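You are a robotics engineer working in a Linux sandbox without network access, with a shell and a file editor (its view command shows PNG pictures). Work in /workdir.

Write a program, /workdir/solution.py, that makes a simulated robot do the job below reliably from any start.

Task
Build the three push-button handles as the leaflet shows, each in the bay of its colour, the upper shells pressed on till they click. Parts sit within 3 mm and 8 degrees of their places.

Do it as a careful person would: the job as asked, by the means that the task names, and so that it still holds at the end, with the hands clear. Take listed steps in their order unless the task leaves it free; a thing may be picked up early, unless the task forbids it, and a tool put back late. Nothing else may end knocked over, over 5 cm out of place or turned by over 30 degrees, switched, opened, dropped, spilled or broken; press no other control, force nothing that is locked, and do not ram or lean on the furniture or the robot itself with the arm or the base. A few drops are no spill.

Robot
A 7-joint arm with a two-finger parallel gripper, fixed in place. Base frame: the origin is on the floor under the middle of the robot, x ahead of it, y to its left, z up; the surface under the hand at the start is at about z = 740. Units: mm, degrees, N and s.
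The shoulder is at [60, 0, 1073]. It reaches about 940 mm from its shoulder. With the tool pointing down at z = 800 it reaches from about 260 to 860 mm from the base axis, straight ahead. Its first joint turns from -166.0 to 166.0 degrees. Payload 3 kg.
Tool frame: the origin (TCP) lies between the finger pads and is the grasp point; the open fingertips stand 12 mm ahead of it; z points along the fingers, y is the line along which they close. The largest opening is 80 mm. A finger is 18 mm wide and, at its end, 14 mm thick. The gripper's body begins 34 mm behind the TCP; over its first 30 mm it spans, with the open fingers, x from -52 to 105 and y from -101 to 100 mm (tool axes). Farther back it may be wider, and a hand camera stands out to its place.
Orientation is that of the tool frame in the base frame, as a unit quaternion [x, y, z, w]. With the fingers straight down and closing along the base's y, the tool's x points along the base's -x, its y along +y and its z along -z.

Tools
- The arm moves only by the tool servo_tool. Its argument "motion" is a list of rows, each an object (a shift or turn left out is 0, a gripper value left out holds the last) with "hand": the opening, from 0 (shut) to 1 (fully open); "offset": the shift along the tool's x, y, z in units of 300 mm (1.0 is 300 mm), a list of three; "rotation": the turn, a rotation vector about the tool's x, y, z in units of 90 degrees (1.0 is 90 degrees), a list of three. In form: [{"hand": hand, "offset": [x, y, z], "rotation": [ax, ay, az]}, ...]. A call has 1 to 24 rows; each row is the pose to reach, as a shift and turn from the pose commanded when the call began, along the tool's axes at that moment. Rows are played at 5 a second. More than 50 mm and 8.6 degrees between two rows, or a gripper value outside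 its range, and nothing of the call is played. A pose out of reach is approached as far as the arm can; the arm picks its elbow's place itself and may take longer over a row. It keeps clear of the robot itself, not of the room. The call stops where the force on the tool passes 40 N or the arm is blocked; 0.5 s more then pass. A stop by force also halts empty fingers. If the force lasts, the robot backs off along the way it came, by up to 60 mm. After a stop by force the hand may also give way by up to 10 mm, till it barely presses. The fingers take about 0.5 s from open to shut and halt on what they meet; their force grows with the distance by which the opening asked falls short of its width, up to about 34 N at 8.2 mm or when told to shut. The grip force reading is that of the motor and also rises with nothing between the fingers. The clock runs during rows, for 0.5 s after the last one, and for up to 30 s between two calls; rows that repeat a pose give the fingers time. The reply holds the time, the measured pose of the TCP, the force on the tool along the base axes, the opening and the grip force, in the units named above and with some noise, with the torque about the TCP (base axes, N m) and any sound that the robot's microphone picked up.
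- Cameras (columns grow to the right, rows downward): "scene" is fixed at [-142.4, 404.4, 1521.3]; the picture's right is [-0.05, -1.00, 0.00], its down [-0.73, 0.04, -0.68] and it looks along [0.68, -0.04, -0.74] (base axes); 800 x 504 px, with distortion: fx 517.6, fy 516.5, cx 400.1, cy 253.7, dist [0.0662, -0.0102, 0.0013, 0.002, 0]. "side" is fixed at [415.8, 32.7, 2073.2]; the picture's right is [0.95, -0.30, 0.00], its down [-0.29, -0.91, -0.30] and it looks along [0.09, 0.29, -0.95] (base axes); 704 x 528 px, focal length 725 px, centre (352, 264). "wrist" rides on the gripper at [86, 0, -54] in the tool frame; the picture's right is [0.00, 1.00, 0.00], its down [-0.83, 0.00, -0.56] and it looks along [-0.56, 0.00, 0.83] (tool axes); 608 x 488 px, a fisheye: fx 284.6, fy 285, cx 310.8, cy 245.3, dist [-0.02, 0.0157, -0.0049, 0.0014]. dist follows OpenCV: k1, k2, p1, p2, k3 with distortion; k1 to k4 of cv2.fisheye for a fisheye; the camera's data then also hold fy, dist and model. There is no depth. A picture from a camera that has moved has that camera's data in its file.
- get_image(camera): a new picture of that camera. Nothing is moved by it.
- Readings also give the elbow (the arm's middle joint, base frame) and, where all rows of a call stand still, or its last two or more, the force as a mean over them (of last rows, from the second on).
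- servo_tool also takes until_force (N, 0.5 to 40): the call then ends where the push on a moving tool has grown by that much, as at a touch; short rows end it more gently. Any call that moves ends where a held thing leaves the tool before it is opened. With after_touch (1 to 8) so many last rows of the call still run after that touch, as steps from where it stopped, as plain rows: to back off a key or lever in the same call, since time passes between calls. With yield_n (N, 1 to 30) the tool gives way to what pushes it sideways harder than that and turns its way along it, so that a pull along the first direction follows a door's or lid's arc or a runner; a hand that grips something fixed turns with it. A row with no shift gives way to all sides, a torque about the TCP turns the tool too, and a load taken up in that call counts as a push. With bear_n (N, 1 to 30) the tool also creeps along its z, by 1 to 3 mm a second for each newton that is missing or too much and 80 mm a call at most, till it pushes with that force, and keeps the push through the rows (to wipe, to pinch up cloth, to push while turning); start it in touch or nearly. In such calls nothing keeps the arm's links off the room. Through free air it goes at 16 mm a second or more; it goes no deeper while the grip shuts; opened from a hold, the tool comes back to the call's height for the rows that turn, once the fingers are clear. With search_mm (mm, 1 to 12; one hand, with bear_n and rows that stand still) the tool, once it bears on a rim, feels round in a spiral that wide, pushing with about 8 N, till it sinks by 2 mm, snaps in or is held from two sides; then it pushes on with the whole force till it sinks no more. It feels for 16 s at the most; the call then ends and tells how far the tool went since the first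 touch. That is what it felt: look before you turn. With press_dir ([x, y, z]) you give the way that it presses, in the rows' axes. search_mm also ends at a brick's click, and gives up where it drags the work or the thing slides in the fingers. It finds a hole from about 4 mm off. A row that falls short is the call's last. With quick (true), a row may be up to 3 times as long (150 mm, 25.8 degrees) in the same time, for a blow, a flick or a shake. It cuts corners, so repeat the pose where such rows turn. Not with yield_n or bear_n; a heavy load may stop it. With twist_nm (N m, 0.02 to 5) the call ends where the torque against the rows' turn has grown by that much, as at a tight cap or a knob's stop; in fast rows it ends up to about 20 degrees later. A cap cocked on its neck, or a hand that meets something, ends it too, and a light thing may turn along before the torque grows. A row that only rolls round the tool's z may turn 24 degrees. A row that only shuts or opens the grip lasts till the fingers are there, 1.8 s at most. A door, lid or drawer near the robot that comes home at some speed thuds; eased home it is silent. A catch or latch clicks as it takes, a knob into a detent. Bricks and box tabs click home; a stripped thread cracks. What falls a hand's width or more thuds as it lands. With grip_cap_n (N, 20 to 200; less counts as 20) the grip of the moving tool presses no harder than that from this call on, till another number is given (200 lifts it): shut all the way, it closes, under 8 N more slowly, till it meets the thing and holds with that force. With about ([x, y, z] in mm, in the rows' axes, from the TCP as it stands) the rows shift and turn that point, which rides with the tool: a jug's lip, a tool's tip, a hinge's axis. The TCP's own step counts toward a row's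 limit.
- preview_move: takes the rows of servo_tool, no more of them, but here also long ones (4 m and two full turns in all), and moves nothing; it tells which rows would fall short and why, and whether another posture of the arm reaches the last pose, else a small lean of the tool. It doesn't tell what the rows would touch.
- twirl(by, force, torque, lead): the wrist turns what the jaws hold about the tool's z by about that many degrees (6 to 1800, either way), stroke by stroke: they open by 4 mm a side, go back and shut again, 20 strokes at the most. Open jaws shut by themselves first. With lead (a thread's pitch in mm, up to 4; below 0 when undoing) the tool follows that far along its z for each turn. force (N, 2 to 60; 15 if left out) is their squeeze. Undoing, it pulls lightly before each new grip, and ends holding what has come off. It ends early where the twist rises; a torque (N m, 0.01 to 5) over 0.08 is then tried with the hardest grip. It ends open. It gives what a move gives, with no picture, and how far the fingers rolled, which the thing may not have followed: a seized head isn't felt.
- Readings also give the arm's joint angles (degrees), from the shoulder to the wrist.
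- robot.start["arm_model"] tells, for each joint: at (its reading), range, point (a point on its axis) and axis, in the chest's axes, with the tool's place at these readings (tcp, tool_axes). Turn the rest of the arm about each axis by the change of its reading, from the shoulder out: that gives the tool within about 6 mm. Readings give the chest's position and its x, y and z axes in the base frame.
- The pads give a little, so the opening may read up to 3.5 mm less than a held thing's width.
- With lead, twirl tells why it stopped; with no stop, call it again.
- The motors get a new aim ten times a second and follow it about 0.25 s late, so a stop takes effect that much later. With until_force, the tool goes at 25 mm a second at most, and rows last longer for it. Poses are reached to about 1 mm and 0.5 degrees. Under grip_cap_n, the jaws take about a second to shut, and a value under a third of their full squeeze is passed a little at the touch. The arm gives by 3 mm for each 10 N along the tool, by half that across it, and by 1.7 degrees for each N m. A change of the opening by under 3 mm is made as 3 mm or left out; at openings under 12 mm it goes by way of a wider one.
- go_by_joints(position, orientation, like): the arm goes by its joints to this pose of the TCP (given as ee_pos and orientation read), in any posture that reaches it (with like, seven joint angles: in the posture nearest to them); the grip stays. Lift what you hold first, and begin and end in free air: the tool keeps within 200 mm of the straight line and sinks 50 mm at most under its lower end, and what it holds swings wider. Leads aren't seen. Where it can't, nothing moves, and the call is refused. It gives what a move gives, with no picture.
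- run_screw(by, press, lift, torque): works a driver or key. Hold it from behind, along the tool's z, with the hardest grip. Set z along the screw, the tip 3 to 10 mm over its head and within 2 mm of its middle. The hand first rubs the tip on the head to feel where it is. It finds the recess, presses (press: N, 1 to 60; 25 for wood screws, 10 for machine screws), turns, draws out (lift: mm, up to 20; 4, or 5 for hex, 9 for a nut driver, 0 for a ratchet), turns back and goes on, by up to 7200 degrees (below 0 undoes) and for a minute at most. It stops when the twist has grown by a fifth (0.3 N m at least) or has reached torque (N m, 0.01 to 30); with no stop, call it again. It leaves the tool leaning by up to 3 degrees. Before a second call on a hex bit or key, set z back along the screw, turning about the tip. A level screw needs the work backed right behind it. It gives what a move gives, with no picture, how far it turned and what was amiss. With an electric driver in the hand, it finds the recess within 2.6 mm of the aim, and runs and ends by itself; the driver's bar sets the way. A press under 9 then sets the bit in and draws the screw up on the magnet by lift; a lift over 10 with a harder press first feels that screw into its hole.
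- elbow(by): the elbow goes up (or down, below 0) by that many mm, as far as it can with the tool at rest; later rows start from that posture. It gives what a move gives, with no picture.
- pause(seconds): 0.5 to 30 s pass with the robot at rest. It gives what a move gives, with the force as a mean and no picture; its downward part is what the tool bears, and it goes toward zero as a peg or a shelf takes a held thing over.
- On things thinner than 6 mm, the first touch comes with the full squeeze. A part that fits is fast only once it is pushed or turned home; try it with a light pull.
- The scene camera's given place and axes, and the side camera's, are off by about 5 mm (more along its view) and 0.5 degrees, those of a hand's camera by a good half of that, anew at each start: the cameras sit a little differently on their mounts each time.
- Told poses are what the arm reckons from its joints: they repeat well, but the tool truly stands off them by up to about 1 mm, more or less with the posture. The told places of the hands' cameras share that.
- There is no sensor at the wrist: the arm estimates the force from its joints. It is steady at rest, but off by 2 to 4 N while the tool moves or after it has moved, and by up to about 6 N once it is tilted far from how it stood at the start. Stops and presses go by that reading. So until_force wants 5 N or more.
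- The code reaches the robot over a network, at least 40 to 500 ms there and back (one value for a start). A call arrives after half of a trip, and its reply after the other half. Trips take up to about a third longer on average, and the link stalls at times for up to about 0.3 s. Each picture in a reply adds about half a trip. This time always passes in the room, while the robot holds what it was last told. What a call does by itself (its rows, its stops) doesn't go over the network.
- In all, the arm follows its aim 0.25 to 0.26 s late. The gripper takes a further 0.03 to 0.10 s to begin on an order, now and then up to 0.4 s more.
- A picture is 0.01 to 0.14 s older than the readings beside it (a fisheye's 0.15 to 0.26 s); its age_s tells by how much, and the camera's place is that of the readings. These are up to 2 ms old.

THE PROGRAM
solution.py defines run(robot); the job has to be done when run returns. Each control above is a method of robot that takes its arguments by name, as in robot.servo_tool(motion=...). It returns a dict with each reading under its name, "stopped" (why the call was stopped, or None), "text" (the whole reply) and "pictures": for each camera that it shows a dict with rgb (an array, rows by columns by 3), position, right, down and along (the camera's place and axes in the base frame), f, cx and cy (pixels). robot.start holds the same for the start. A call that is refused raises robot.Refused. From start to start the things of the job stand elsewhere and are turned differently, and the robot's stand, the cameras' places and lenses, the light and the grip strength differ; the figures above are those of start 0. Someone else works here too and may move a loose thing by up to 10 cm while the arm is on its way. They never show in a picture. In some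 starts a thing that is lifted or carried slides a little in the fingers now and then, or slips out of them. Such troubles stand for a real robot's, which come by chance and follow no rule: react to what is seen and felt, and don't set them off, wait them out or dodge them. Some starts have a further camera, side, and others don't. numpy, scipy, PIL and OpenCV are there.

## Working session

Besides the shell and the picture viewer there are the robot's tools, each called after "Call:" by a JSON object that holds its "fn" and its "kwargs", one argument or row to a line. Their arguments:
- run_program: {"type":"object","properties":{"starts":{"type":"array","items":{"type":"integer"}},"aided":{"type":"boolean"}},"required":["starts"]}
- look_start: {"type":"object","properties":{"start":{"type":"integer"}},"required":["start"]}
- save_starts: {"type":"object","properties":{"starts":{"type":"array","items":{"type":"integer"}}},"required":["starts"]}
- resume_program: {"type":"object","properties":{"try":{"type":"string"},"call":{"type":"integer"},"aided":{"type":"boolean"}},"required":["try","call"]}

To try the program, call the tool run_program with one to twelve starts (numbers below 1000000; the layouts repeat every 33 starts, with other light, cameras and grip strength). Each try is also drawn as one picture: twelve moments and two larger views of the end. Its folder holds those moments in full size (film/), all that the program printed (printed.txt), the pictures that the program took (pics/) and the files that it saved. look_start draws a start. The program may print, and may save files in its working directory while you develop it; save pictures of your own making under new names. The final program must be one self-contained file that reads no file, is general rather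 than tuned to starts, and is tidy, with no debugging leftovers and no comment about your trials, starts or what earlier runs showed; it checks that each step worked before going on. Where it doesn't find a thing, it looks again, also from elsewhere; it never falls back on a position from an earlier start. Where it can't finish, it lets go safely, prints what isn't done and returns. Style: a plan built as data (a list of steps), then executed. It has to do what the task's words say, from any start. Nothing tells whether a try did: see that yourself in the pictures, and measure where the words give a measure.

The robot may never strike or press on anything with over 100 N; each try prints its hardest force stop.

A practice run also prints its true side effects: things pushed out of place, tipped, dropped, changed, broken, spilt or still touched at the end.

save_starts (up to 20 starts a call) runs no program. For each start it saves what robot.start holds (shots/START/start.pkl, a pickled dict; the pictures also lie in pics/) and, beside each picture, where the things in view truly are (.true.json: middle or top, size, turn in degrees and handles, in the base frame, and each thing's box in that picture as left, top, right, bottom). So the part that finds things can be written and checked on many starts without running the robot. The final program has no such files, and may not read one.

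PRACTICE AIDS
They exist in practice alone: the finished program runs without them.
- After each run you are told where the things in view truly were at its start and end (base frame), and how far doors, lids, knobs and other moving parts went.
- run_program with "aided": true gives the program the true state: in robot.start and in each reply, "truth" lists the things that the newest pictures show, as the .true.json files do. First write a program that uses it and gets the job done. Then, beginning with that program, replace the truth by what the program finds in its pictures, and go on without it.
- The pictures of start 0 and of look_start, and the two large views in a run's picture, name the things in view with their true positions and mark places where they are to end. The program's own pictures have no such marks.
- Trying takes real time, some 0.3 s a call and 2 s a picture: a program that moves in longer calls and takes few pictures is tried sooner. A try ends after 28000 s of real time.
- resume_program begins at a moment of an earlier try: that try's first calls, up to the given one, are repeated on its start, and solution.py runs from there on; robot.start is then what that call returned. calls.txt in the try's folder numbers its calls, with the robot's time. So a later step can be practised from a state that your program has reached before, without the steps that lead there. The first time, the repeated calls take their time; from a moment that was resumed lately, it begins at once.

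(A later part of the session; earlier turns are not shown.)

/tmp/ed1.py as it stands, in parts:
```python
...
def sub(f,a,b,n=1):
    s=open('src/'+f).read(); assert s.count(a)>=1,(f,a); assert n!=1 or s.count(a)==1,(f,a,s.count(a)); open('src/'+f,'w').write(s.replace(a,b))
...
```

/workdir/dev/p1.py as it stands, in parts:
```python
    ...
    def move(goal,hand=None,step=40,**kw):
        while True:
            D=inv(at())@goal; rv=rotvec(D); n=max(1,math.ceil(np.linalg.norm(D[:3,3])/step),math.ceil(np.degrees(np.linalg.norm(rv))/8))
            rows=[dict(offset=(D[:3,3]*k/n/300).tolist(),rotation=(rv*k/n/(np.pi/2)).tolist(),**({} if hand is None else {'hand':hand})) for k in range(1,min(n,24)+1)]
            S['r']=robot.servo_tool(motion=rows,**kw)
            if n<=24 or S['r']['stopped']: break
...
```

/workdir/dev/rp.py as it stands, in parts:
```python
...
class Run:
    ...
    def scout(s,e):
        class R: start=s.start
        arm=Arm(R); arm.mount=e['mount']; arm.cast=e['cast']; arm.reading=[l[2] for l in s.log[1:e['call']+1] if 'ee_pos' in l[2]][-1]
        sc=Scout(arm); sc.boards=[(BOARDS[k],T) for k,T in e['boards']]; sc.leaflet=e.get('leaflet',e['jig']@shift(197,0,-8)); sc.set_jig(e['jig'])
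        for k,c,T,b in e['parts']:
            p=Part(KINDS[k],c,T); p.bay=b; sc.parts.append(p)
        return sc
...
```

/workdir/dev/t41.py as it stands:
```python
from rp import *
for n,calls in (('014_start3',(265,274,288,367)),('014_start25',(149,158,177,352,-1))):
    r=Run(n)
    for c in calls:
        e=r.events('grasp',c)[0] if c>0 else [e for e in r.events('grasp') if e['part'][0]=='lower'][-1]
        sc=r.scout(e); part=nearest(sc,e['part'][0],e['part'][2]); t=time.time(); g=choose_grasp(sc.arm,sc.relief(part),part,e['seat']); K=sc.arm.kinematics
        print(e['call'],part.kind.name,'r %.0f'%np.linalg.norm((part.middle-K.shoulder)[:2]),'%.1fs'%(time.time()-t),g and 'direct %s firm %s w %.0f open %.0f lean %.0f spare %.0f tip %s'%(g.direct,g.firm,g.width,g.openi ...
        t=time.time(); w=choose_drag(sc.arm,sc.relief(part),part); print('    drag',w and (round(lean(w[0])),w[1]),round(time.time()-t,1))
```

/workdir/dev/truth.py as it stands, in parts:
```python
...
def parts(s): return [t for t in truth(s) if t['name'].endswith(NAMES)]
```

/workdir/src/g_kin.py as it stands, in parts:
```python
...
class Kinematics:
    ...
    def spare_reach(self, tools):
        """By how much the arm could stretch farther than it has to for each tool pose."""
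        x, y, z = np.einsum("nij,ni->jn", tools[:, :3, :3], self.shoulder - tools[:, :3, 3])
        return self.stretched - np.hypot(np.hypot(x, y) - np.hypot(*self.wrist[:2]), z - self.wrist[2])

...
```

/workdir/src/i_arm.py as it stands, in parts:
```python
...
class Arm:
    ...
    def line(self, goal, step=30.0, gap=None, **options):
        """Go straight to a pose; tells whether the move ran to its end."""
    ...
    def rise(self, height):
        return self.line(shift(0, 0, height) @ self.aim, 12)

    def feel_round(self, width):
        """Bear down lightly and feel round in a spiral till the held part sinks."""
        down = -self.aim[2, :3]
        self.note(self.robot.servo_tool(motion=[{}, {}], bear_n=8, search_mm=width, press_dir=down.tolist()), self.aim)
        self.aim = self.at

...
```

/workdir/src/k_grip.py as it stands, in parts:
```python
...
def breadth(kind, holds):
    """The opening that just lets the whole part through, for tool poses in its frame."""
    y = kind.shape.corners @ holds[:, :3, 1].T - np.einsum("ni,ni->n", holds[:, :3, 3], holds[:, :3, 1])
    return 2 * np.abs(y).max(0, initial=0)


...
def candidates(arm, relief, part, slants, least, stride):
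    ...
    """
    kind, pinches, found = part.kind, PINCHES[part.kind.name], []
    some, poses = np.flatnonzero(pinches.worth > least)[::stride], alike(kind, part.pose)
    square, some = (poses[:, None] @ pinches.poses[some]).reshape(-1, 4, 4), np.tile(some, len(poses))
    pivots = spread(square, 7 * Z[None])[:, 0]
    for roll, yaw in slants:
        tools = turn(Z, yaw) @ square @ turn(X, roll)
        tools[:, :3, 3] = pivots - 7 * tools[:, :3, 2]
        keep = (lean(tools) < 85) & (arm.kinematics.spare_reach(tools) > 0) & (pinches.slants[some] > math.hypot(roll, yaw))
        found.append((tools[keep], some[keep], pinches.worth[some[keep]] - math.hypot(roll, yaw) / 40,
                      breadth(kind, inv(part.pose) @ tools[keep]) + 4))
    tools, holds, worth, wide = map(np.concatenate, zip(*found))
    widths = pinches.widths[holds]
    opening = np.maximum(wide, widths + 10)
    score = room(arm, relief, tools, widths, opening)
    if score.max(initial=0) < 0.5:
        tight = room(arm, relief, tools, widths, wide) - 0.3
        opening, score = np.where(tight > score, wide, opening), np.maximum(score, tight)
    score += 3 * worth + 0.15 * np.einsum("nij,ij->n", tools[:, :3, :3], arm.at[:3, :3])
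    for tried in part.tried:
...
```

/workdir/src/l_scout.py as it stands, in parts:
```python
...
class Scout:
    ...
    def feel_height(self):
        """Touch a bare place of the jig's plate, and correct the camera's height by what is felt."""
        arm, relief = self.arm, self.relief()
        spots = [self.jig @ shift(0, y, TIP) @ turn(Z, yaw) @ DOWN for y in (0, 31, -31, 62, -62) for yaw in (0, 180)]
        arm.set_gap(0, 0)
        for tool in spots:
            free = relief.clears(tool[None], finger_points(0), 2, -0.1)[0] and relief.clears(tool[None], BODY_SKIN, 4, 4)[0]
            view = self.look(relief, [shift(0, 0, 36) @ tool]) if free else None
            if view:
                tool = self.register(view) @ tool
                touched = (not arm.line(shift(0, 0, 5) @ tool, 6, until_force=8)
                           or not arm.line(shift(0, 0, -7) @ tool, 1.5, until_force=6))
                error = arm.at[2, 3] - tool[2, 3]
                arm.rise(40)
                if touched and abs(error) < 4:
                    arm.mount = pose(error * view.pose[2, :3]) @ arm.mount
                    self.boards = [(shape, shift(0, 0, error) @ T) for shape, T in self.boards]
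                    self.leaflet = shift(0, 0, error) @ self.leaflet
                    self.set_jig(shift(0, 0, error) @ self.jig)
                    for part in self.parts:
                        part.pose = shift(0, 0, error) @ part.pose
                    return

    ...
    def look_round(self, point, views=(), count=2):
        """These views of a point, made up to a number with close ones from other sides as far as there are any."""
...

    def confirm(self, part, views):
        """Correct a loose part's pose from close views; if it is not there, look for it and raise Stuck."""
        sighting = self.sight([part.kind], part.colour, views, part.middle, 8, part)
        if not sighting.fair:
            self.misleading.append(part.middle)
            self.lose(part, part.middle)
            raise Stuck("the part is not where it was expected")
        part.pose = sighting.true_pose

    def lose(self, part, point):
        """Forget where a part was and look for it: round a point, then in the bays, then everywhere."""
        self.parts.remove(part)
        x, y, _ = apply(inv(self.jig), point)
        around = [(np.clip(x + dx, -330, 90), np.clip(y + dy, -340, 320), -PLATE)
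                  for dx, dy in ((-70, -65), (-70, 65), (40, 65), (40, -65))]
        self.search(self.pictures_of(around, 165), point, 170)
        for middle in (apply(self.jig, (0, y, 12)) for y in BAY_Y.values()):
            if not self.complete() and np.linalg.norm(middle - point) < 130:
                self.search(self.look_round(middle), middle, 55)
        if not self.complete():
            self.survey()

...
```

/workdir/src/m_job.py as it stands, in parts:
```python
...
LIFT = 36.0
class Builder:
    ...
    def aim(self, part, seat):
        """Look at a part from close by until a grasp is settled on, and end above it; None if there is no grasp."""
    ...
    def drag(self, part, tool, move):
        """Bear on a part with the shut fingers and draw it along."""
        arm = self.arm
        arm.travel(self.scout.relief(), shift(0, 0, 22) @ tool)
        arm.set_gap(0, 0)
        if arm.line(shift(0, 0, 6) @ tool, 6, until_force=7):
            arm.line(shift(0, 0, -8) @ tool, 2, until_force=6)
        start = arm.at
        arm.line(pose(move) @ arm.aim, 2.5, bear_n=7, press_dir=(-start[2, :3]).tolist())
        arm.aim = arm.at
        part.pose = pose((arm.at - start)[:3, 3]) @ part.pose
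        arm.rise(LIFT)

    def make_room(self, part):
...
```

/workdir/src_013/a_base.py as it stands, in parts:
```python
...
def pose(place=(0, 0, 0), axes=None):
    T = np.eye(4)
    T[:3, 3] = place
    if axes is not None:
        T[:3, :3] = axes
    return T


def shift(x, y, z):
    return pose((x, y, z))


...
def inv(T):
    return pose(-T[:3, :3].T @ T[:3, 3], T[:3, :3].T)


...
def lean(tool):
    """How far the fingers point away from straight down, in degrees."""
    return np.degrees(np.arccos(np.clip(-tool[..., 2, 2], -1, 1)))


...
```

```bash
cd /workdir && grep -n "stop:" runs/014_start12/trace.txt | grep -v "touch" | grep -v "None" | head; grep -n "STUCK" runs/014_start*/trace.txt | cut -c1-150 | head -40; grep -E "DRAG|drag " runs/015_start*/trace.txt | cut -c1-220
```

```text
21:[81]     servo_tool stop: stopped in row 6: the force on the tool passed its limit at 40 N (the  [] z 12.6 F [0.4, 0.7, -1.2] gap 0.0
runs/014_start12/trace.txt:52:[172] STUCK the part is not where it was expected
runs/014_start25/trace.txt:143:[377] STUCK parts still lie on the jig
runs/014_start25/trace.txt:272:[696] STUCK parts still lie on the jig
runs/014_start25/trace.txt:413:[1056] STUCK parts still lie on the jig
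runs/014_start25/trace.txt:440:[1124] STUCK no free way for the hand
runs/014_start25/trace.txt:467:[1190] STUCK there is no way to take the part
runs/014_start25/trace.txt:472:[1197] STUCK there is no way to take the part
runs/014_start25/trace.txt:492:[1258] STUCK there is no way to take the part
runs/014_start25/trace.txt:497:[1265] STUCK there is no way to take the part
runs/014_start25/trace.txt:517:[1326] STUCK there is no way to take the part
runs/014_start25/trace.txt:522:[1333] STUCK there is no way to take the part
runs/014_start25/trace.txt:543:[1390] STUCK the part slipped out of the fingers
runs/014_start25/trace.txt:558:[1421] STUCK there is no way to take the part
runs/014_start25/trace.txt:563:[1428] STUCK there is no way to take the part
runs/014_start25/trace.txt:581:[1489] STUCK there is no way to take the part
runs/014_start25/trace.txt:586:[1496] STUCK there is no way to take the part
runs/014_start25/trace.txt:604:[1557] STUCK there is no way to take the part
runs/014_start26/trace.txt:110:[330] STUCK the part is not to be seen
runs/014_start26/trace.txt:231:[642] STUCK the part is not where it was expected
runs/014_start26/trace.txt:339:[974] STUCK the part is not where it was expected
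runs/014_start26/trace.txt:364:[1057] STUCK the part is not to be seen
runs/014_start26/trace.txt:412:[1220] STUCK the part is not to be seen
runs/014_start26/trace.txt:437:[1304] STUCK the part is not to be seen
runs/014_start26/trace.txt:485:[1474] STUCK the part is not to be seen
runs/014_start26/trace.txt:510:[1558] STUCK the part is not to be seen
runs/014_start3/trace.txt:102:[280] STUCK the fingers did not close on the part as planned
runs/014_start3/trace.txt:107:[288] STUCK there is no way to take the part
runs/014_start3/trace.txt:136:[367] STUCK there is no way to take the part
runs/014_start3/trace.txt:141:[377] STUCK there is no way to take the part
runs/014_start3/trace.txt:170:[455] STUCK there is no way to take the part
runs/014_start3/trace.txt:175:[465] STUCK there is no way to take the part
runs/014_start3/trace.txt:203:[527] STUCK there is no way to take the part
runs/014_start3/trace.txt:208:[537] STUCK there is no way to take the part
runs/014_start3/trace.txt:237:[613] STUCK there is no way to take the part
runs/014_start3/trace.txt:242:[623] STUCK there is no way to take the part
runs/014_start3/trace.txt:271:[699] STUCK there is no way to take the part
runs/014_start3/trace.txt:276:[709] STUCK there is no way to take the part
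runs/014_start3/trace.txt:304:[767] STUCK there is no way to take the part
runs/014_start3/trace.txt:309:[777] STUCK there is no way to take the part
runs/014_start3/trace.txt:337:[849] STUCK there is no way to take the part
runs/015_start25/trace.txt:[94] drag button lean 0 by [-22.98  19.28   0.  ] went [-22.6  18.3  -2.5] (0.2s)
runs/015_start25/trace.txt:[118] DRAG STUCK button the part is not where it was expected
runs/015_start25/trace.txt:[130] drag socket lean 0 by [-50.   0.   0.] went [-48.2  -0.7  -5.8] (0.1s)
runs/015_start25/trace.txt:[136] DRAGGED socket tilt 31 asked [-50.   0.   0.] tool [-48.2  -0.7  -5.8] seen [-39.6   -8.28  -4.97] [ 554.82 -235.04  748.79] yaw 88.4 tilt 8.0
runs/015_start25/trace.txt:[148] drag upper lean 0 by [-50.   0.   0.] went [-50.4   0.5  -6.3] (0.2s)
runs/015_start25/trace.txt:[174] DRAG STUCK upper the part is not where it was expected
runs/015_start25/trace.txt:[186] drag upper lean 0 by [-50.   0.   0.] went [-50.2  -0.1 -11.2] (0.1s)
runs/015_start25/trace.txt:[204] DRAG STUCK upper the part is not where it was expected
runs/015_start25/trace.txt:[216] drag socket lean 0 by [-5.21 29.54  0.  ] went [-5.5 29.5 -3.6] (0.1s)
runs/015_start25/trace.txt:[222] DRAGGED socket tilt 6 asked [-5.21 29.54  0.  ] tool [-5.5 29.5 -3.6] seen [-3.3  22.41 -1.63] [ 624.17 -265.9   755.33] yaw -82.9 tilt 2.3
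runs/015_start25/trace.txt:[234] drag lower lean 0 by [  8.68 -49.24   0.  ] went [  1.  -10.7  -3.3] (0.2s)
runs/015_start25/trace.txt:[258] DRAG STUCK lower the part is not where it was expected
runs/015_start25/trace.txt:[271] drag lower lean 0 by [-75.   0.   0.] went [-74.6  -0.9  -0.6] (0.2s)
runs/015_start25/trace.txt:[277] DRAGGED lower tilt 0 asked [-75.   0.   0.] tool [-74.6  -0.9  -0.6] seen [-67.23   0.67  -0.07] [533.05 193.27 739.76] yaw 178.6 tilt 0.0
runs/015_start25/trace.txt:[289] drag catch lean 0 by [ -5.21 -29.54   0.  ] went [ -4.3 -28.8  -0.3] (0.2s)
runs/015_start25/trace.txt:[295] DRAGGED catch tilt 0 asked [ -5.21 -29.54   0.  ] tool [ -4.3 -28.8  -0.3] seen [ -4.89 -29.     0.1 ] [ 638.72 -133.41  748.22] yaw 14.3 tilt 0.0
runs/015_start26/trace.txt:[116] drag button lean 0 by [-28.19  10.26   0.  ] went [-27.1  11.4  -0.6] (0.2s)
runs/015_start26/trace.txt:[228] DRAG STUCK button the part is not where it was expected
```

```bash
cd /workdir/dev && sed -n 15,25p ../runs/014_start12/trace.txt | cut -c1-220; python3 -c "
from rp import *
r=Run('014_start12')
for c in range(77,84):
    n,k,o=r.log[c]
    print(c,n,{q:(v if q!='motion' else len(v)) for q,v in k.items()},o.get('ee_pos'),o.get('wrist_force'),o.get('stopped'))
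print(r.log[81][2]['text'][:900])
"; grep -h "feel_height" -B1 ../runs/01[345]*/trace.txt | cut -c1-170
```

```text
[75] identify CLEAR None socket mid [ 600.4 -196.5  755.4] r 431 e 0.50/0.45 p 0.35 b 0  yaw -7.1 tilt 5.9 views [42, 39, 36, 45] (1.9s)
[75] identify CLEAR None button mid [534.1 -32.2 749.5] r 258 e 0.63/0.52 p 0.36 b 0  yaw -30.1 tilt 0.0 views [45, 42, 30, 33] (2.1s)
[75] identify CLEAR None button mid [ 661.9 -116.3  758.6] r 439 e 0.66/0.41 p 0.57 b 0  yaw -14.7 tilt 0.0 views [75, 63, 42, 66] (1.6s)
[75] identify CLEAR None button mid [656.7  -4.8 758. ] r 524 e 0.61/0.48 p 0.65 b 0  yaw -176.1 tilt 180.0 views [75, 72, 69, 45] (2.4s)
[75] search known 15 missing [] (33.8s)
[75] ===== feel the height of the jig t=105
[81]     servo_tool stop: stopped in row 6: the force on the tool passed its limit at 40 N (the  [] z 12.6 F [0.4, 0.7, -1.2] gap 0.0
[82] feel_height 0.15 (0.4s)
[82] ===== clear the jig t=146
[82] choose_grasp button direct False firm True w 19 open 29 lean 40 roll 0 yaw -101 tip [4.23 0.   9.62] (0.8s)
[91] identify CLEAR None button mid [656.7  -5.  758. ] r 329 e 0.68/0.75 p 0.64 b 0  yaw -176.4 tilt 180.0 views [85, 91] (0.3s)
77 go_by_joints {'position': [639.9455605394197, 23.698600553000098, 796.1186408372878], 'like': [2.3601462434290195, 31.350957835709256, 0.0, 119.80065803131784, -0.1192845215997874, 28.806278029354445, 2.852095052518185], 'orientation': [0.003642205011605564, 0.9999933671493294, 0.0, 0.0]} [640.0, 23.1, 796.2] [1.3, 0.0, -2.4] None
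78 pause {'seconds': 0.5} [640.0, 23.2, 796.1] [1.4, -0.1, -2.5] None
79 get_image {'camera': 'wrist'} None None None
80 servo_tool {'motion': 6, 'until_force': 8} [640.5, 23.0, 764.8] [1.0, -0.1, -1.2] None
81 servo_tool {'motion': 9, 'until_force': 6} [640.5, 23.1, 760.4] [0.4, 0.7, -1.2] stopped in row 6: the force on the tool passed its limit at 40 N (the readings are from after the stop); the commanded pose is now the measured one
82 servo_tool {'motion': 4} [640.1, 23.2, 799.9] [1.3, -0.8, -2.7] None
83 go_by_joints {'position': [674.9747505720647, -4.818341119842082, 790.8066291806364], 'like': [-0.4281065253679252, 36.14038575140919, 0.0, 111.75775108644831, -0.10400263499252081, 32.05660992175746, -0.36948214891069275], 'orientation': [0.0, 1.0, 0.0, 0.0]} [674.7, -4.3, 790.8] [0.9, 0.1, -2.1] None
time_s: 144.4
ee_pos: [640.5, 23.1, 760.4]
orientation: [0.004, 1.0, 0.0, 0.001]
wrist_force: [0.4, 0.7, -1.2]
moment: [-0.1, -0.01, 0.16]
finger_gap: 0.0
gripper_force: 0.2
joint angles: [1.6, 36.3, 0.6, 118.3, -0.7, 25.3, 3.3]
elbow: [314.0, 8.0, 1279.1]
joints allow a turn about the tool's z of: [150.0, -250.0]
chest position: [-0.0, 0.0, 1072.9]
chest axes: [[1.0, 0.0, 0.0001], [0.0, 1.0, 0.0], [-0.0001, 0.0, 1.0]]
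stops so far: 1, the hardest at 40 N
stopped in row 6: the force on the tool passed its limit at 40 N (the readings are from after the stop); the commanded pose is now the measured one
[72]     servo_tool stop: stopped in row 7: touch [] z 12.1 F [0.2, -0.5, 0.8] gap 0.0
[73] feel_height -0.15 (0.3s)
--
[86]     servo_tool stop: stopped in row 7: touch [] z 12.0 F [1.0, -0.1, 0.3] gap 0.0
[87] feel_height -0.42 (0.4s)
--
[94]     servo_tool stop: stopped in row 7: touch [] z 12.7 F [0.8, 0.8, 1.1] gap 0.0
[95] feel_height 0.75 (0.4s)
--
[108]     servo_tool stop: stopped in row 8: touch [] z 11.6 F [-1.0, 1.8, 2.9] gap 0.0
[109] feel_height -1.06 (1.1s)
--
[81]     servo_tool stop: stopped in row 6: the force on the tool passed its limit at 40 N (the  [] z 12.6 F [0.4, 0.7, -1.2] gap 0.0
[82] feel_height 0.15 (0.4s)
--
[119]     servo_tool stop: stopped in row 7: touch [] z 12.0 F [-0.8, -2.0, 0.4] gap 0.0
[120] feel_height -0.30 (0.3s)
--
[93]     servo_tool stop: stopped in row 6: touch [] z 11.8 F [0.9, 1.4, 0.4] gap 0.0
[94] feel_height -0.55 (0.4s)
--
[123]     servo_tool stop: stopped in row 8: touch [] z 11.8 F [-2.6, -0.9, 1.4] gap 0.0
[124] feel_height -0.40 (0.4s)
--
[93]     servo_tool stop: stopped in row 6: touch [] z 11.9 F [-1.0, 0.6, 1.3] gap 0.0
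[94] feel_height -0.02 (0.4s)
--
[81]     servo_tool stop: stopped in row 7: touch [] z 11.7 F [0.3, 1.8, 1.4] gap 0.0
[82] feel_height -0.84 (0.4s)
--
[81]     servo_tool stop: stopped in row 7: touch [] z 11.5 F [1.5, 0.7, 0.7] gap 0.0
[82] feel_height -0.77 (0.4s)
--
[103]     servo_tool stop: stopped in row 7: touch [] z 11.7 F [-1.9, -1.3, 2.3] gap 0.0
[104] feel_height -0.48 (0.3s)
```

```bash
cd /workdir && cat > /tmp/e1.py <<'EOF'
exec(open('/tmp/ed1.py').read())
sub('l_scout.py',"arm.line(shift(0, 0, -7) @ tool, 1.5, until_force=6)","arm.line(shift(0, 0, -7) @ tool, 1, until_force=6)")
sub('l_scout.py','''    def confirm(self, part, views):''','''    def confirm(self, part, views, radius=8):''')
sub('l_scout.py',"views, part.middle, 8, part)","views, part.middle, radius, part)")
sub('l_scout.py',"        self.parts.remove(part)\n        x, y, _","        self.parts = [other for other in self.parts if other is not part]\n        x, y, _")
sub('k_grip.py','''        keep = (lean(tools) < 85) & (arm.kinematics.spare_reach(tools) > 0) & (pinches.slants[some] > math.hypot(roll, yaw))
        found.append((tools[keep], some[keep], pinches.worth[some[keep]] - math.hypot(roll, yaw) / 40,
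                      breadth(kind, inv(part.pose) @ tools[keep]) + 4))
''','''        askew = pinches.slants[some] < math.hypot(roll, yaw)
        worth = pinches.worth[some] - math.hypot(roll, yaw) / 40 - askew
        keep = (lean(tools) < 85) & (arm.kinematics.spare_reach(tools) > 0) & (~askew | (stride == 1))
        found.append((tools[keep], some[keep], worth[keep], breadth(kind, inv(part.pose) @ tools[keep]) + 4))
''')
sub('i_arm.py','''    def feel_round(self, width):''','''    def bear(self, move, force):
        """Bear down with a force for a moment, and keep it up through a level move."""
        offset, down = move @ self.aim[:3, :3], (-self.aim[2, :3]).tolist()
        rows = [{"offset": (offset * share / 300).tolist()} for share in np.linspace(-0.3, 1, 24).clip(0)]
        self.reading = self.robot.servo_tool(motion=rows, bear_n=force, press_dir=down)
        self.aim = self.at

    def feel_round(self, width):''')
sub('m_job.py','''        start = arm.at
        arm.line(pose(move) @ arm.aim, 2.5, bear_n=7, press_dir=(-start[2, :3]).tolist())
        arm.aim = arm.at
        part.pose = pose((arm.at - start)[:3, 3]) @ part.pose
        arm.rise(LIFT)
''','''        start = arm.at
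        arm.bear(move, 7)
        part.pose = pose(0.8 * (arm.at - start)[:3, 3]) @ part.pose
        arm.rise(LIFT)
        self.scout.confirm(part, self.scout.look_round(part.middle), 22)
''')
EOF
python3 /tmp/e1.py && dev/build.sh dev/trace.py && cd dev && export OMP_NUM_THREADS=1 OPENBLAS_NUM_THREADS=1 && python3 t41.py; cat ../src/j_find.py
```

```text
2330 solution.py
265 socket r 885 1.8s direct False firm False w 18 open 42 lean 45 spare 3 tip [-7.88 -0.    3.95]
    drag None 0.3
274 socket r 884 3.7s direct False firm False w 36 open 46 lean 40 spare 3 tip [-0.    5.88  2.32]
    drag None 0.4
288 socket r 887 0.4s direct False firm True w 18 open 28 lean 34 spare 4 tip [-7.63 -0.   -1.14]
    drag None 0.4
367 socket r 887 0.4s direct False firm True w 18 open 28 lean 34 spare 4 tip [-7.63 -0.   -1.14]
    drag None 0.4
149 upper r 518 1.7s direct False firm False w 34 open 45 lean 49 spare 234 tip [-13.82   0.     7.51]
    drag (0, array([-38.3 , -32.14,   0.  ])) 0.5
158 upper r 518 1.6s None
    drag (0, array([-38.3 , -32.14,   0.  ])) 0.4
177 upper r 518 1.7s None
    drag (0, array([-38.3 , -32.14,   0.  ])) 0.5
352 upper r 518 0.2s direct False firm True w 34 open 38 lean 18 spare 329 tip [12.    0.    4.75]
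    drag (0, array([-38.3 , -32.14,   0.  ])) 0.5
1557 lower r 570 0.2s direct True firm True w 34 open 44 lean 0 spare 228 tip [ 6.   -0.   11.25]
    drag (0, array([-75.,   0.,   0.])) 0.5

# ---------------------------------------------------------------- finding the boards and the parts

SCREWS = [ring(5.5, 0, x, 10) + (0, y, 0) for x in (-54, 54) for y in (-92, 92)]
BINS = 8


def fill(layer, view, points, value):
    pixels = np.clip(view.project(points), -2000, 2000)
    cv2.fillConvexPoly(layer, cv2.convexHull(np.round(pixels * 8).astype(np.int32)), value, shift=3)


def traced(view, T, sides):
    """The outline of a flat face in the picture, whose sides the lens bends (in eighths of a pixel)."""
    outline = np.vstack([np.linspace(a, b, 40) for a, b in sides])
    return [np.round(8 * np.clip(view.project(apply(T, outline)), -2000, 2000)).astype(np.int32)]


def surroundings(layer, where):
    """At each pixel, the usual value of a layer on the marked pixels round about."""
    size = layer.shape[::-1]
    overall = np.median(layer[where > 0]) if where.any() else layer.mean()

    def smooth(values):
        small = cv2.resize(values.astype(np.float32), None, fx=1 / 8, fy=1 / 8, interpolation=cv2.INTER_AREA)
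        return cv2.resize(cv2.GaussianBlur(small, (0, 0), 3), size)

    return ((smooth(layer * where) + 0.01 * overall) / (smooth(where) + 0.01)).astype(np.float32)


class Evidence:
    """What a picture shows beyond the bench, the jig and the things that are known already."""

    def __init__(self, view, bench, parts):
        self.view = view
        self.open, self.plate, self.lines, self.labels, hollow = np.zeros((5,) + view.usable.shape, np.uint8)
        self.mark_furniture(bench)
        for part in parts:
            if part.bay and part.kind.name == "lower":
                hollow |= self.covered(part)
            else:
                self.explain(part)
        tint = view.tint(np.stack(np.indices(view.usable.shape)[::-1], -1))
        light, warmth = view.image.mean(2), tint @ WARM
        shares = colour_shares(tint)
        coloured = np.maximum.reduce([shares[c] for c in COLOURS])
        bare_wood = self.open * (1 - self.plate) * (shares["wood"] > 0.8)
        inside = cv2.erode(hollow, np.ones((9, 9), np.uint8))
        foreign = cv2.dilate(inside * (coloured < 0.5), np.ones((5, 5), np.uint8))
        self.lines, self.plate = np.where(hollow, 1 - foreign, self.lines), self.plate * (1 - inside)
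        plain = ramp(surroundings(warmth, bare_wood) - warmth, 0.07, 0.18) * (1 - coloured)
        shade = light / surroundings(light, bare_wood)
        plate_shade = light / surroundings(light, self.open * self.plate * (1 - self.lines))
        dark = np.where(self.plate, ramp(plate_shade, 0.5, 0.35), ramp(shade, 0.9, 0.65) * (0.3 + 0.7 * plain))
        dark = dark * (1 - coloured)
        dull = (1 - self.lines) * (0.6 * ramp(plate_shade, 0.95, 0.8) - 0.1)
        hole = ramp(shade, 0.7, 0.4)
        likings = {c: 2 * shares[c] - 1 for c in COLOURS}
        likings.update(dark=2 * dark - 1, hole=4 * hole - 1.5, brass=4 * shares["yellow"] - 1.5,
                       white=np.where(self.plate, -dark - coloured, 1.8 * plain - 0.8 - 1.5 * dark),
                       metal=np.where(self.plate, dull, 1.3 * plain - 0.3) - dark - coloured)
        for name in COLOURS + ("brass",):
            likings[name] = likings[name] * (1 - hollow)
        self.likings = {name: (layer * (1 - self.labels)).astype(np.float16) for name, layer in likings.items()}
        strength = view.tensor[..., 0] + view.tensor[..., 2]
        self.busy = strength / (strength + 0.03 ** 2)

    def mark_furniture(self, bench):
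        """Mark where parts can show, where the jig's plate is, and the edges that the furniture makes."""
        view, jig, ends = self.view, bench.jig, tent(215)
        cv2.fillPoly(self.open, traced(view, jig, rectangle((-384, 330), (-407, 353), -PLATE)), 1, shift=3)
        for T in (bench.leaflet, jig @ OTHER_LEAFLET):
            for face in (*ends, np.vstack([ends[0, :2], ends[1, 1::-1]])):
                cv2.fillPoly(self.open, traced(view, T, loop(face)), 0, shift=3)
        self.open &= view.usable
        for z in (0, -PLATE):
            cv2.fillPoly(self.plate, traced(view, jig, rectangle((-62, 62), (-100, 100), z)), 1, shift=3)
        for shape, T in [(JIG, jig)] + bench.boards:
            slab, *fittings = shape.pieces
            for z in (slab[:, 2].min(), slab[:, 2].max()):
                rim = rectangle(*np.c_[shape.low, shape.high][:2], z)
                cv2.polylines(self.lines, traced(view, T, rim), True, 1, 2, shift=3)
            for piece in fittings + (SCREWS if shape is JIG else []):
                fill(self.lines, view, apply(T, piece), 1)
        for y in BAY_Y.values():
            cv2.fillPoly(self.labels, traced(view, jig, rectangle((-59.5, -45.5), (y - 17, y + 17), 0)), 1, shift=3)
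        self.lines = cv2.dilate(self.lines | self.labels, np.ones((3, 3), np.uint8))

    def covered(self, part):
        taken = np.zeros_like(self.open)
        for piece in part.pieces:
            fill(taken, self.view, piece, 1)
            fill(taken, self.view, piece + part.kind.seems * Z, 1)
        return cv2.dilate(taken, np.ones((5, 5), np.uint8))

    def explain(self, part):
        self.open &= 1 - self.covered(part)

    def liking(self, colour, window=np.s_[:, :]):
        """From -1 to 1, how much more each pixel looks like this colour than like the ground that is there."""
        return self.likings[colour][window].astype(np.float32) * self.open[window]

    def window(self, pixels, margin):
        """The corner and the slices of the part of the picture round some pixels."""
        size, pixels = np.array(self.open.shape[::-1]), pixels.reshape(-1, 2)
        low = np.clip(pixels.min(0) - margin, 0, size - 2).astype(int)
        high = np.clip(pixels.max(0) + margin, low + 2, size).astype(int)
        return low, np.s_[low[1]:high[1], low[0]:high[0]]

    def edges(self, window):
        """For each direction, how near a new edge that runs across it is."""
        tensor = self.view.tensor[window]
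        angle = np.arange(BINS) * np.pi / BINS
        across = tensor @ np.array([np.cos(angle) ** 2, np.sin(2 * angle), np.sin(angle) ** 2], np.float32)
        total = tensor[..., :1] + tensor[..., 2:]
        layers = (across / (total + 1e-7)) ** 3 * across / (across + 0.03 ** 2)
        fresh = (self.open[window] & (1 - self.lines[window]))[..., None]
        return cv2.GaussianBlur(np.where(fresh, layers - 0.15, 0).astype(np.float32), (0, 0), 1.3)

    def merit(self, point):
        """How well the picture shows the surroundings of a point."""
        view = self.view
        around = point + 14 * np.vstack([np.eye(3), -np.eye(3)[:2]])
        sight = view.eye - point
        distance = np.linalg.norm(sight)
        return view.shows(view.project(around)).mean() ** 4 * ramp(sight[2] / distance, 0.25, 0.6) * 150 / distance


def best_views(evidence, point, count=3):
    """The few pictures that show a point best, from directions that differ."""
    merit = np.array([e.merit(point) for e in evidence])
    sights = unit([e.view.eye - point for e in evidence])
    chosen = []
    while len(chosen) < count and merit.max() > 0.12:
        chosen.append(evidence[merit.argmax()])
        merit = merit * ramp(np.linalg.norm(sights - sights[merit.argmax()], axis=1), 0.05, 0.5)
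    return chosen


def fused(evidence, layers, places):
    """A map over places, averaged from the pictures that show each one from near by."""
    total = weights = 0
    for e, layer in zip(evidence, layers):
        pixels = e.view.project(places)
        weight = e.view.shows(pixels) * (170 / np.linalg.norm(places - e.view.eye, axis=-1)) ** 4
        total, weights = total + weight * e.view.sample(pixels, layer), weights + weight
    return (total / (weights + 0.03)).astype(np.float32)


def step_scores(views, places, sides, yaws):
    """How well the pictures show a light thing at each of a grid of places, for each turn of it.

    sides: its outline as (from, to, weight), with the light on the left.
    """
    cell = np.linalg.norm(places[0, 1] - places[0, 0])
    slopes = weights = 0
    for view in views:
        pixels = view.project(places)
        light = cv2.GaussianBlur(np.log(view.sample(pixels).mean(-1) + 20), (0, 0), 1)
        shown = cv2.erode(view.shows(pixels).astype(np.uint8), np.ones((7, 7), np.uint8))
        weight = (shown * (170 / np.linalg.norm(places - view.eye, axis=-1)) ** 4)[..., None]
        slopes, weights = slopes + weight * np.tanh(np.stack(np.gradient(light), -1) / 0.06), weights + weight
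    slopes = (slopes / (weights + 0.03)).astype(np.float32)
    half = math.ceil(max(np.linalg.norm(end) for side in sides for end in side[:2]) / cell) + 1
    scores = []
    for yaw in yaws:
        rim = np.zeros((2 * half + 1, 2 * half + 1, 2), np.float32)
        for a, b, weight in sides:
            i, j, _ = np.round(apply(turn(Z, yaw), np.linspace(a, b, 40)) / cell + half).astype(int).T
            np.add.at(rim, (i, j), apply(turn(Z, yaw + 90), unit(np.subtract(b, a)))[:2] * weight / 40)
        scores.append(sum(cv2.filter2D(slopes[..., k], -1, rim[..., k], borderType=cv2.BORDER_CONSTANT) for k in (0, 1)))
    return np.array(scores)


def find_leaflet(views, jig):
    """The pose of the leaflet behind the jig, by the step in brightness along its foot."""
    places = apply(jig, grid(np.arange(40, 340, 3.0), np.arange(-430, 350, 3.0), 5 - PLATE))
    sides = [((0, 210, 0), (0, -210, 0), 1), ((0, 250, 0), (0, 212, 0), -0.09), ((0, -212, 0), (0, -250, 0), -0.09)]
    yaws = np.arange(-20, 21)
    scores = step_scores(views, places, sides, yaws)
    k, i, j = np.unravel_index(scores.argmax(), scores.shape)
    T = pose(places[i, j] - 5 * Z, jig[:3, :3]) @ turn(Z, yaws[k])
    near = [view for view in views if apply(inv(T), view.eye)[0] > -350]
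    return adjust(near, LEAFLET, T, (12, 8, 6, 4, 3, 2, 2), (15, 15, 0.5), (0.1, 0.1, 3))[0]


def find_boards(views, jig):
    """The two light boards, by the step in brightness round their rims."""
    places = apply(jig, grid(np.arange(-400, 330, 3.0), np.arange(-430, 370, 3.0), 1))
    sides = [(a, b, 1) for a, b in rectangle((-110, 110), (-82.5, 82.5), 0)]
    scores, boards = step_scores(views, places, sides, range(0, 180, 3)), []
    scores[:, np.linalg.norm(places - jig[:3, 3], axis=-1) < 120] = 0
    for _ in BOARDS:
        k, i, j = np.unravel_index(scores.argmax(), scores.shape)
        scores[:, np.linalg.norm(places - places[i, j], axis=-1) < 150] = 0
        near = sorted(views, key=lambda v: np.linalg.norm(v.eye - places[i, j]))[:6]
        near = [v for v in views if np.linalg.norm(v.eye - places[i, j]) < 330] or near
        T = pose(places[i, j], jig[:3, :3]) @ shift(0, 0, -9) @ turn(Z, 3 * k)
        T = adjust(near, BOARDS[0], T, (10, 8, 6), (10, 10, 0.02), (0.002, 0.002, 5))[0]
        tries = [(shape, adjust(near, shape, T @ turn(Z, flip), (6, 4, 2), (10, 10, 0.02), (0.002, 0.002, 5))[0])
                 for shape, flip in ((BOARDS[0], 0), (BOARDS[1], 0), (BOARDS[1], 180))]
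        boards.append(max(tries, key=lambda t: agreement(near, *t) + 0.15 * (t[0] is BOARDS[1])))
    return boards


def attitudes(kind):
    """The ways a part may lie, turned about the vertical or propped up by an edge, with its lowest point at 0."""
    props = [turn(Y, a) for a in (-32, -16, 16, 32) + ((-48, 44) if kind.name == "socket" else ())]
    props += [turn(X, a) for a in (-20, 20)]
    props = props if kind.name != "catch" else [turn(axis, a) for axis in (X, Y) for a in (-28, 28)]
    ways = kind.rests + [prop @ kind.rests[0] for prop in props if not kind.is_round]
    ways += [turn(Y, a) for a in (20, 75, 135) if kind.is_round]
    poses = []
    for way in ways:
        middle = apply(way, kind.shape.middle)
        way = shift(-middle[0], -middle[1], -apply(way, kind.shape.corners)[:, 2].min()) @ way
        spun = kind.is_round and abs(way[2, 2]) > 0.99
        poses += [turn(Z, yaw) @ way for yaw in range(0, 1 if spun else 360, 10 if kind.is_shell else 15)]
    return np.array(poses)


ATTITUDES = {name: attitudes(kind) for name, kind in KINDS.items()}


def guesses(kind, colour, evidence, point, levels, radius, count):
    """The likeliest rough poses of a part near a point, tried in every attitude and on each level."""
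    shape = kind.shape
    poses = np.concatenate([shift(point[0], point[1], z) @ ATTITUDES[kind.name] for z in levels])
    moves = grid(*[np.linspace(-radius, radius, 2 * math.ceil(radius / 2.2) + 1)] * 2).reshape(-1, 3)
    moves = moves[np.linalg.norm(moves, axis=1) < 1.1 * radius]
    pick = np.random.default_rng(0)
    edge = pick.permutation(len(shape.points))[:170 if not kind.is_round else 300]
    spot = pick.permutation(len(kind.skin))[:170]
    paints, paint = np.unique(kind.paint[spot], return_inverse=True)
    score = np.zeros((len(poses), len(moves)), np.float32)
    for e in evidence:
        view = e.view
        steps = np.round(view.project(point + moves) - view.project(point)).astype(int)
        points, spots = spread(poses, shape.points[edge]), spread(poses, kind.skin[spot])
        pixels, spot_pixels = view.project(points), view.project(spots)
        along = view.project(spread(poses, shape.points[edge] + shape.along[edge])) - pixels
        low, window = e.window(pixels, np.abs(steps).max() + 8)
        layers = [e.liking(colour if p == "own" else p, window) for p in paints]
        pad = np.abs(steps).max() + 1
        table = np.pad(np.dstack([e.edges(window)] + layers), ((pad, pad), (pad, pad), (0, 0)))
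        sight = np.einsum("hi,hij->hj", unit(view.eye - point)[None], poses[:, :3, :3])
        a, b = sight @ shape.left[edge].T, sight @ shape.right[edge].T
        shown = (a * b < 0) | (shape.sharp[edge] & (np.minimum(a, b) > 0.15))
        scale = view.focal[0] / np.linalg.norm(view.eye - point)
        weight = np.c_[shown * np.linalg.norm(along, axis=-1) * shape.length[edge] * len(shape.points) / len(edge),
                       np.maximum(sight @ kind.normals[spot].T, 0) * kind.patch * scale / 5 * len(kind.skin) / len(spot)]
        layer = np.c_[np.round(np.arctan2(along[..., 0], -along[..., 1]) * BINS / np.pi).astype(int) % BINS,
                      np.tile(BINS + paint, (len(poses), 1))]
        cells = np.clip(np.round(np.concatenate([pixels, spot_pixels], 1)) - low, 0, np.array(layers[0].shape[::-1]) - 1)
        cells = cells.astype(int) + pad
        strides = np.array([table.shape[2], table.shape[2] * table.shape[1]])
        index, offsets, table = cells @ strides + layer, steps @ strides, table.ravel()
        for h, used in enumerate(weight > 0):
            score[h] += weight[h, used].astype(np.float32) @ table[index[h, used, None] + offsets]
    found = []
    score = score - np.abs(score) * 0.1 * (poses[:, 2, 2:3] < 0.5) * kind.is_shell
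    for h in np.argsort(-score.max(1)):
        T = pose(moves[score[h].argmax()]) @ poses[h]
        if all(differs(kind, T, other, 5, 25) for other in found):
            found.append(T)
            if len(found) == count:
                break
    return found


def mismatch(kind, A, B):
    """Distance and angle between two poses of a part, leaving out turns that change nothing."""
    distance = np.linalg.norm(apply(A, kind.shape.middle) - apply(B, kind.shape.middle))
    if kind.is_round:
        return distance, math.degrees(math.acos(np.clip(A[:3, 2] @ B[:3, 2], -1, 1)))
    return distance, min(apart(A @ turn(X, roll), B)[1] for roll in range(0, 360 if kind.name == "socket" else 1, 90))


def differs(kind, A, B, mm, degrees):
    distance, angle = mismatch(kind, A, B)
    return distance > mm or angle > degrees


class Sighting:
    """A part's pose fitted to some pictures, with how well it accounts for them.

    level: the part lies flat on a top, so keep its tilt and, nearly, its height as they are given.
    """

    def __init__(self, kind, colour, T, evidence, level=False, reaches=(6, 4, 3, 2, 2)):
        self.kind, self.colour, self.level = kind, colour, level
        mm, degrees = ((3, 3, 0.7), (0.01, 0.01, 10)) if level else (3, 10)
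        self.pose, seen = adjust([e.view for e in evidence], kind.shape, T, reaches, mm, degrees)
        each = np.array([self.weigh(e, T) for e, T in zip(evidence, seen)])
        hits, length, paint, area, stray, self.brass = each.sum(0)
        self.latest = each[-1, 0] / (each[-1, 1] + 20)
        self.edges, self.paint = hits / (length + 20), paint / (area + 1)
        self.rating = hits - 0.3 * length + paint - stray
        self.rating += abs(self.rating) * (0.08 * level - 0.1 * (kind.is_shell and self.pose[2, 2] < 0.5))

    @property
    def middle(self):
        return apply(self.pose, self.kind.shape.middle)

    @property
    def true_pose(self):
        return shift(0, 0, -self.kind.seems) @ self.pose

    @property
    def clear(self):
        """Good enough to go by without a closer look."""
        return self.edges > 0.48 and self.rating > 150

    @property
    def fair(self):
        """Good enough to go by after a close look."""
        return self.edges > 0.4 and self.latest > 0.3 and self.rating > 80

    def weigh(self, e, T):
        view, kind = e.view, self.kind
        m = Match(view, kind.shape, T, 2)
        pixels = view.project(m.points)
        fresh = view.sample(pixels, e.open, cv2.INTER_NEAREST) * (1 - 0.75 * view.sample(pixels, e.lines, cv2.INTER_NEAREST))
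        eye = apply(inv(T), view.eye)
        scale = view.focal[0] / np.linalg.norm(eye)
        corner, window = e.window(view.project(apply(T, kind.shape.corners)), 5 * scale)
        painted = np.zeros_like(e.open)
        names = sorted({coat[0] for coat in kind.coats})
        for name, patch, facing in kind.coats:
            if facing is None or (eye - patch.mean(0)) @ facing > 0:
                fill(painted, view, apply(T, patch), names.index(name) + 1)
        paint = {name: e.liking(self.colour if name == "own" else name, window)[painted[window] == number].sum()
                 for number, name in enumerate(names, 1)}
        inside = (painted[window] * e.open[window] > 0).astype(np.uint8)
        away = cv2.distanceTransform((painted[window] == 0).astype(np.uint8), cv2.DIST_L2, 3) / scale
        main = self.colour if kind.is_shell else kind.coats[-1 if kind.name != "catch" else 1][0]
        paint["spill"] = -1.5 * np.maximum(e.liking(main, window), 0)[(away > 2) & (away < 5)].sum()
        area = inside.sum()
        for column, row in np.round(pixels - corner).astype(int):
            cv2.circle(inside, (column, row), round(1.3 * scale + 1), 0, -1)
        stray = (e.busy[window] * inside).sum()
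        return np.array([(m.hit * fresh) @ m.length, fresh @ m.length, sum(paint.values()) / (5 * scale),
                         area / (5 * scale), stray / (5 * scale), paint.get("brass", 0) / scale ** 2])


def nearest_rest(kind, T):
    """The nearest way of lying on a flat top: its number, the angle to it, and the pose so levelled."""
    up = T[2, :3]
    if kind.is_round:
        spins = [turn(Z, heading(up) - 180)]
    else:
        spins = [turn(X, roll) for roll in range(0, 360 if kind.name == "socket" else 1, 90)]
    options = [(number, apply(spin, rest[2, :3])) for number, rest in enumerate(kind.rests) for spin in spins]
    number, resting_up = max(options, key=lambda option: option[1] @ up)
    levelled = about(apply(T, kind.shape.middle), align(T[:3, :3] @ resting_up, Z)) @ T
    return number, apart(T, levelled)[1], levelled


def identify(kinds, colour, evidence, point, levels, radius, seeds=(), count=8):
    """The sighting that best accounts for what the pictures show near a point."""
    found = []
    for kind in kinds:
        starts = guesses(kind, colour, evidence, point, np.add(levels, kind.seems), radius, count)
        starts += [shift(0, 0, kind.seems) @ T for T in seeds]
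        tries = sorted((Sighting(kind, colour, T, evidence) for T in starts), key=lambda s: -s.rating)
        for sighting in tries[:3]:
            found.append(Sighting(kind, colour, sighting.pose, evidence, reaches=(5, 4, 3, 2, 2)))
            _, angle, levelled = nearest_rest(kind, found[-1].pose)
            if angle < (24 if kind.is_round else 5 if kind.is_shell else 10):
                drop = min(np.add(levels, kind.seems) - apply(levelled, kind.shape.corners)[:, 2].min(), key=abs)
                levelled = shift(0, 0, drop * (abs(drop) < 4)) @ levelled
                found.append(Sighting(kind, colour, levelled, evidence, True, (5, 4, 3, 2, 2)))
    best = max(found, key=lambda s: s.rating)
    for _ in range(2):
        if best.edges < 0.52 and best.rating > 50:
            nudged = [best.pose @ about(best.kind.shape.middle, turn(axis, a)) for axis in (X, Y, Z) for a in (-20, 20)]
            tries = [Sighting(best.kind, colour, T, evidence, reaches=(8, 6, 5, 4, 3, 2, 2)) for T in nudged]
            best = max([best] + tries, key=lambda s: s.rating)
    return best


def levels_near(relief, point):
    """The heights of the tops that a part near a point may rest on."""
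    around = point + grid(*[np.arange(-12, 13, 4)] * 2).reshape(-1, 3)
    heights = np.sort(around[:, 2] - relief.above(around))
    levels = [heights[0]]
    for z in heights[:-3]:
        if z > levels[-1] + 5:
            levels.append(z)
    return levels[:3]


def peaks(evidence, relief, colour, tried):
    """The places where the pictures most suggest a shell of this colour, or a small part if colour is None."""
    cell = 3.0
    places = apply(relief.frame, grid(np.arange(-388, 330, cell), np.arange(-412, 353, cell)))
    places[..., 2] += np.minimum(-relief.above(places), 1) + 10
    if colour:
        layers = [np.maximum(e.liking(colour), 0) for e in evidence]
    else:
        layers = [e.busy * (1 - e.lines) * e.open + 0.5 * np.maximum(0, np.maximum(e.liking("dark"), e.liking("metal")))
                  for e in evidence]
    layers = [cv2.blur(layer, (5, 5)) for layer in layers]
    score = cv2.GaussianBlur(fused(evidence, layers, places), (0, 0), (13 if colour else 6) / cell)
    score[cv2.dilate(score, np.ones((5, 5))) > score] = 0
    for point in tried:
        score[np.linalg.norm((places - point)[..., :2], axis=-1) < 8] = 0
    order = np.argsort(-score, axis=None)[:25]
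    return [(score.flat[k], places.reshape(-1, 3)[k]) for k in order if score.flat[k] > 0.04]
```

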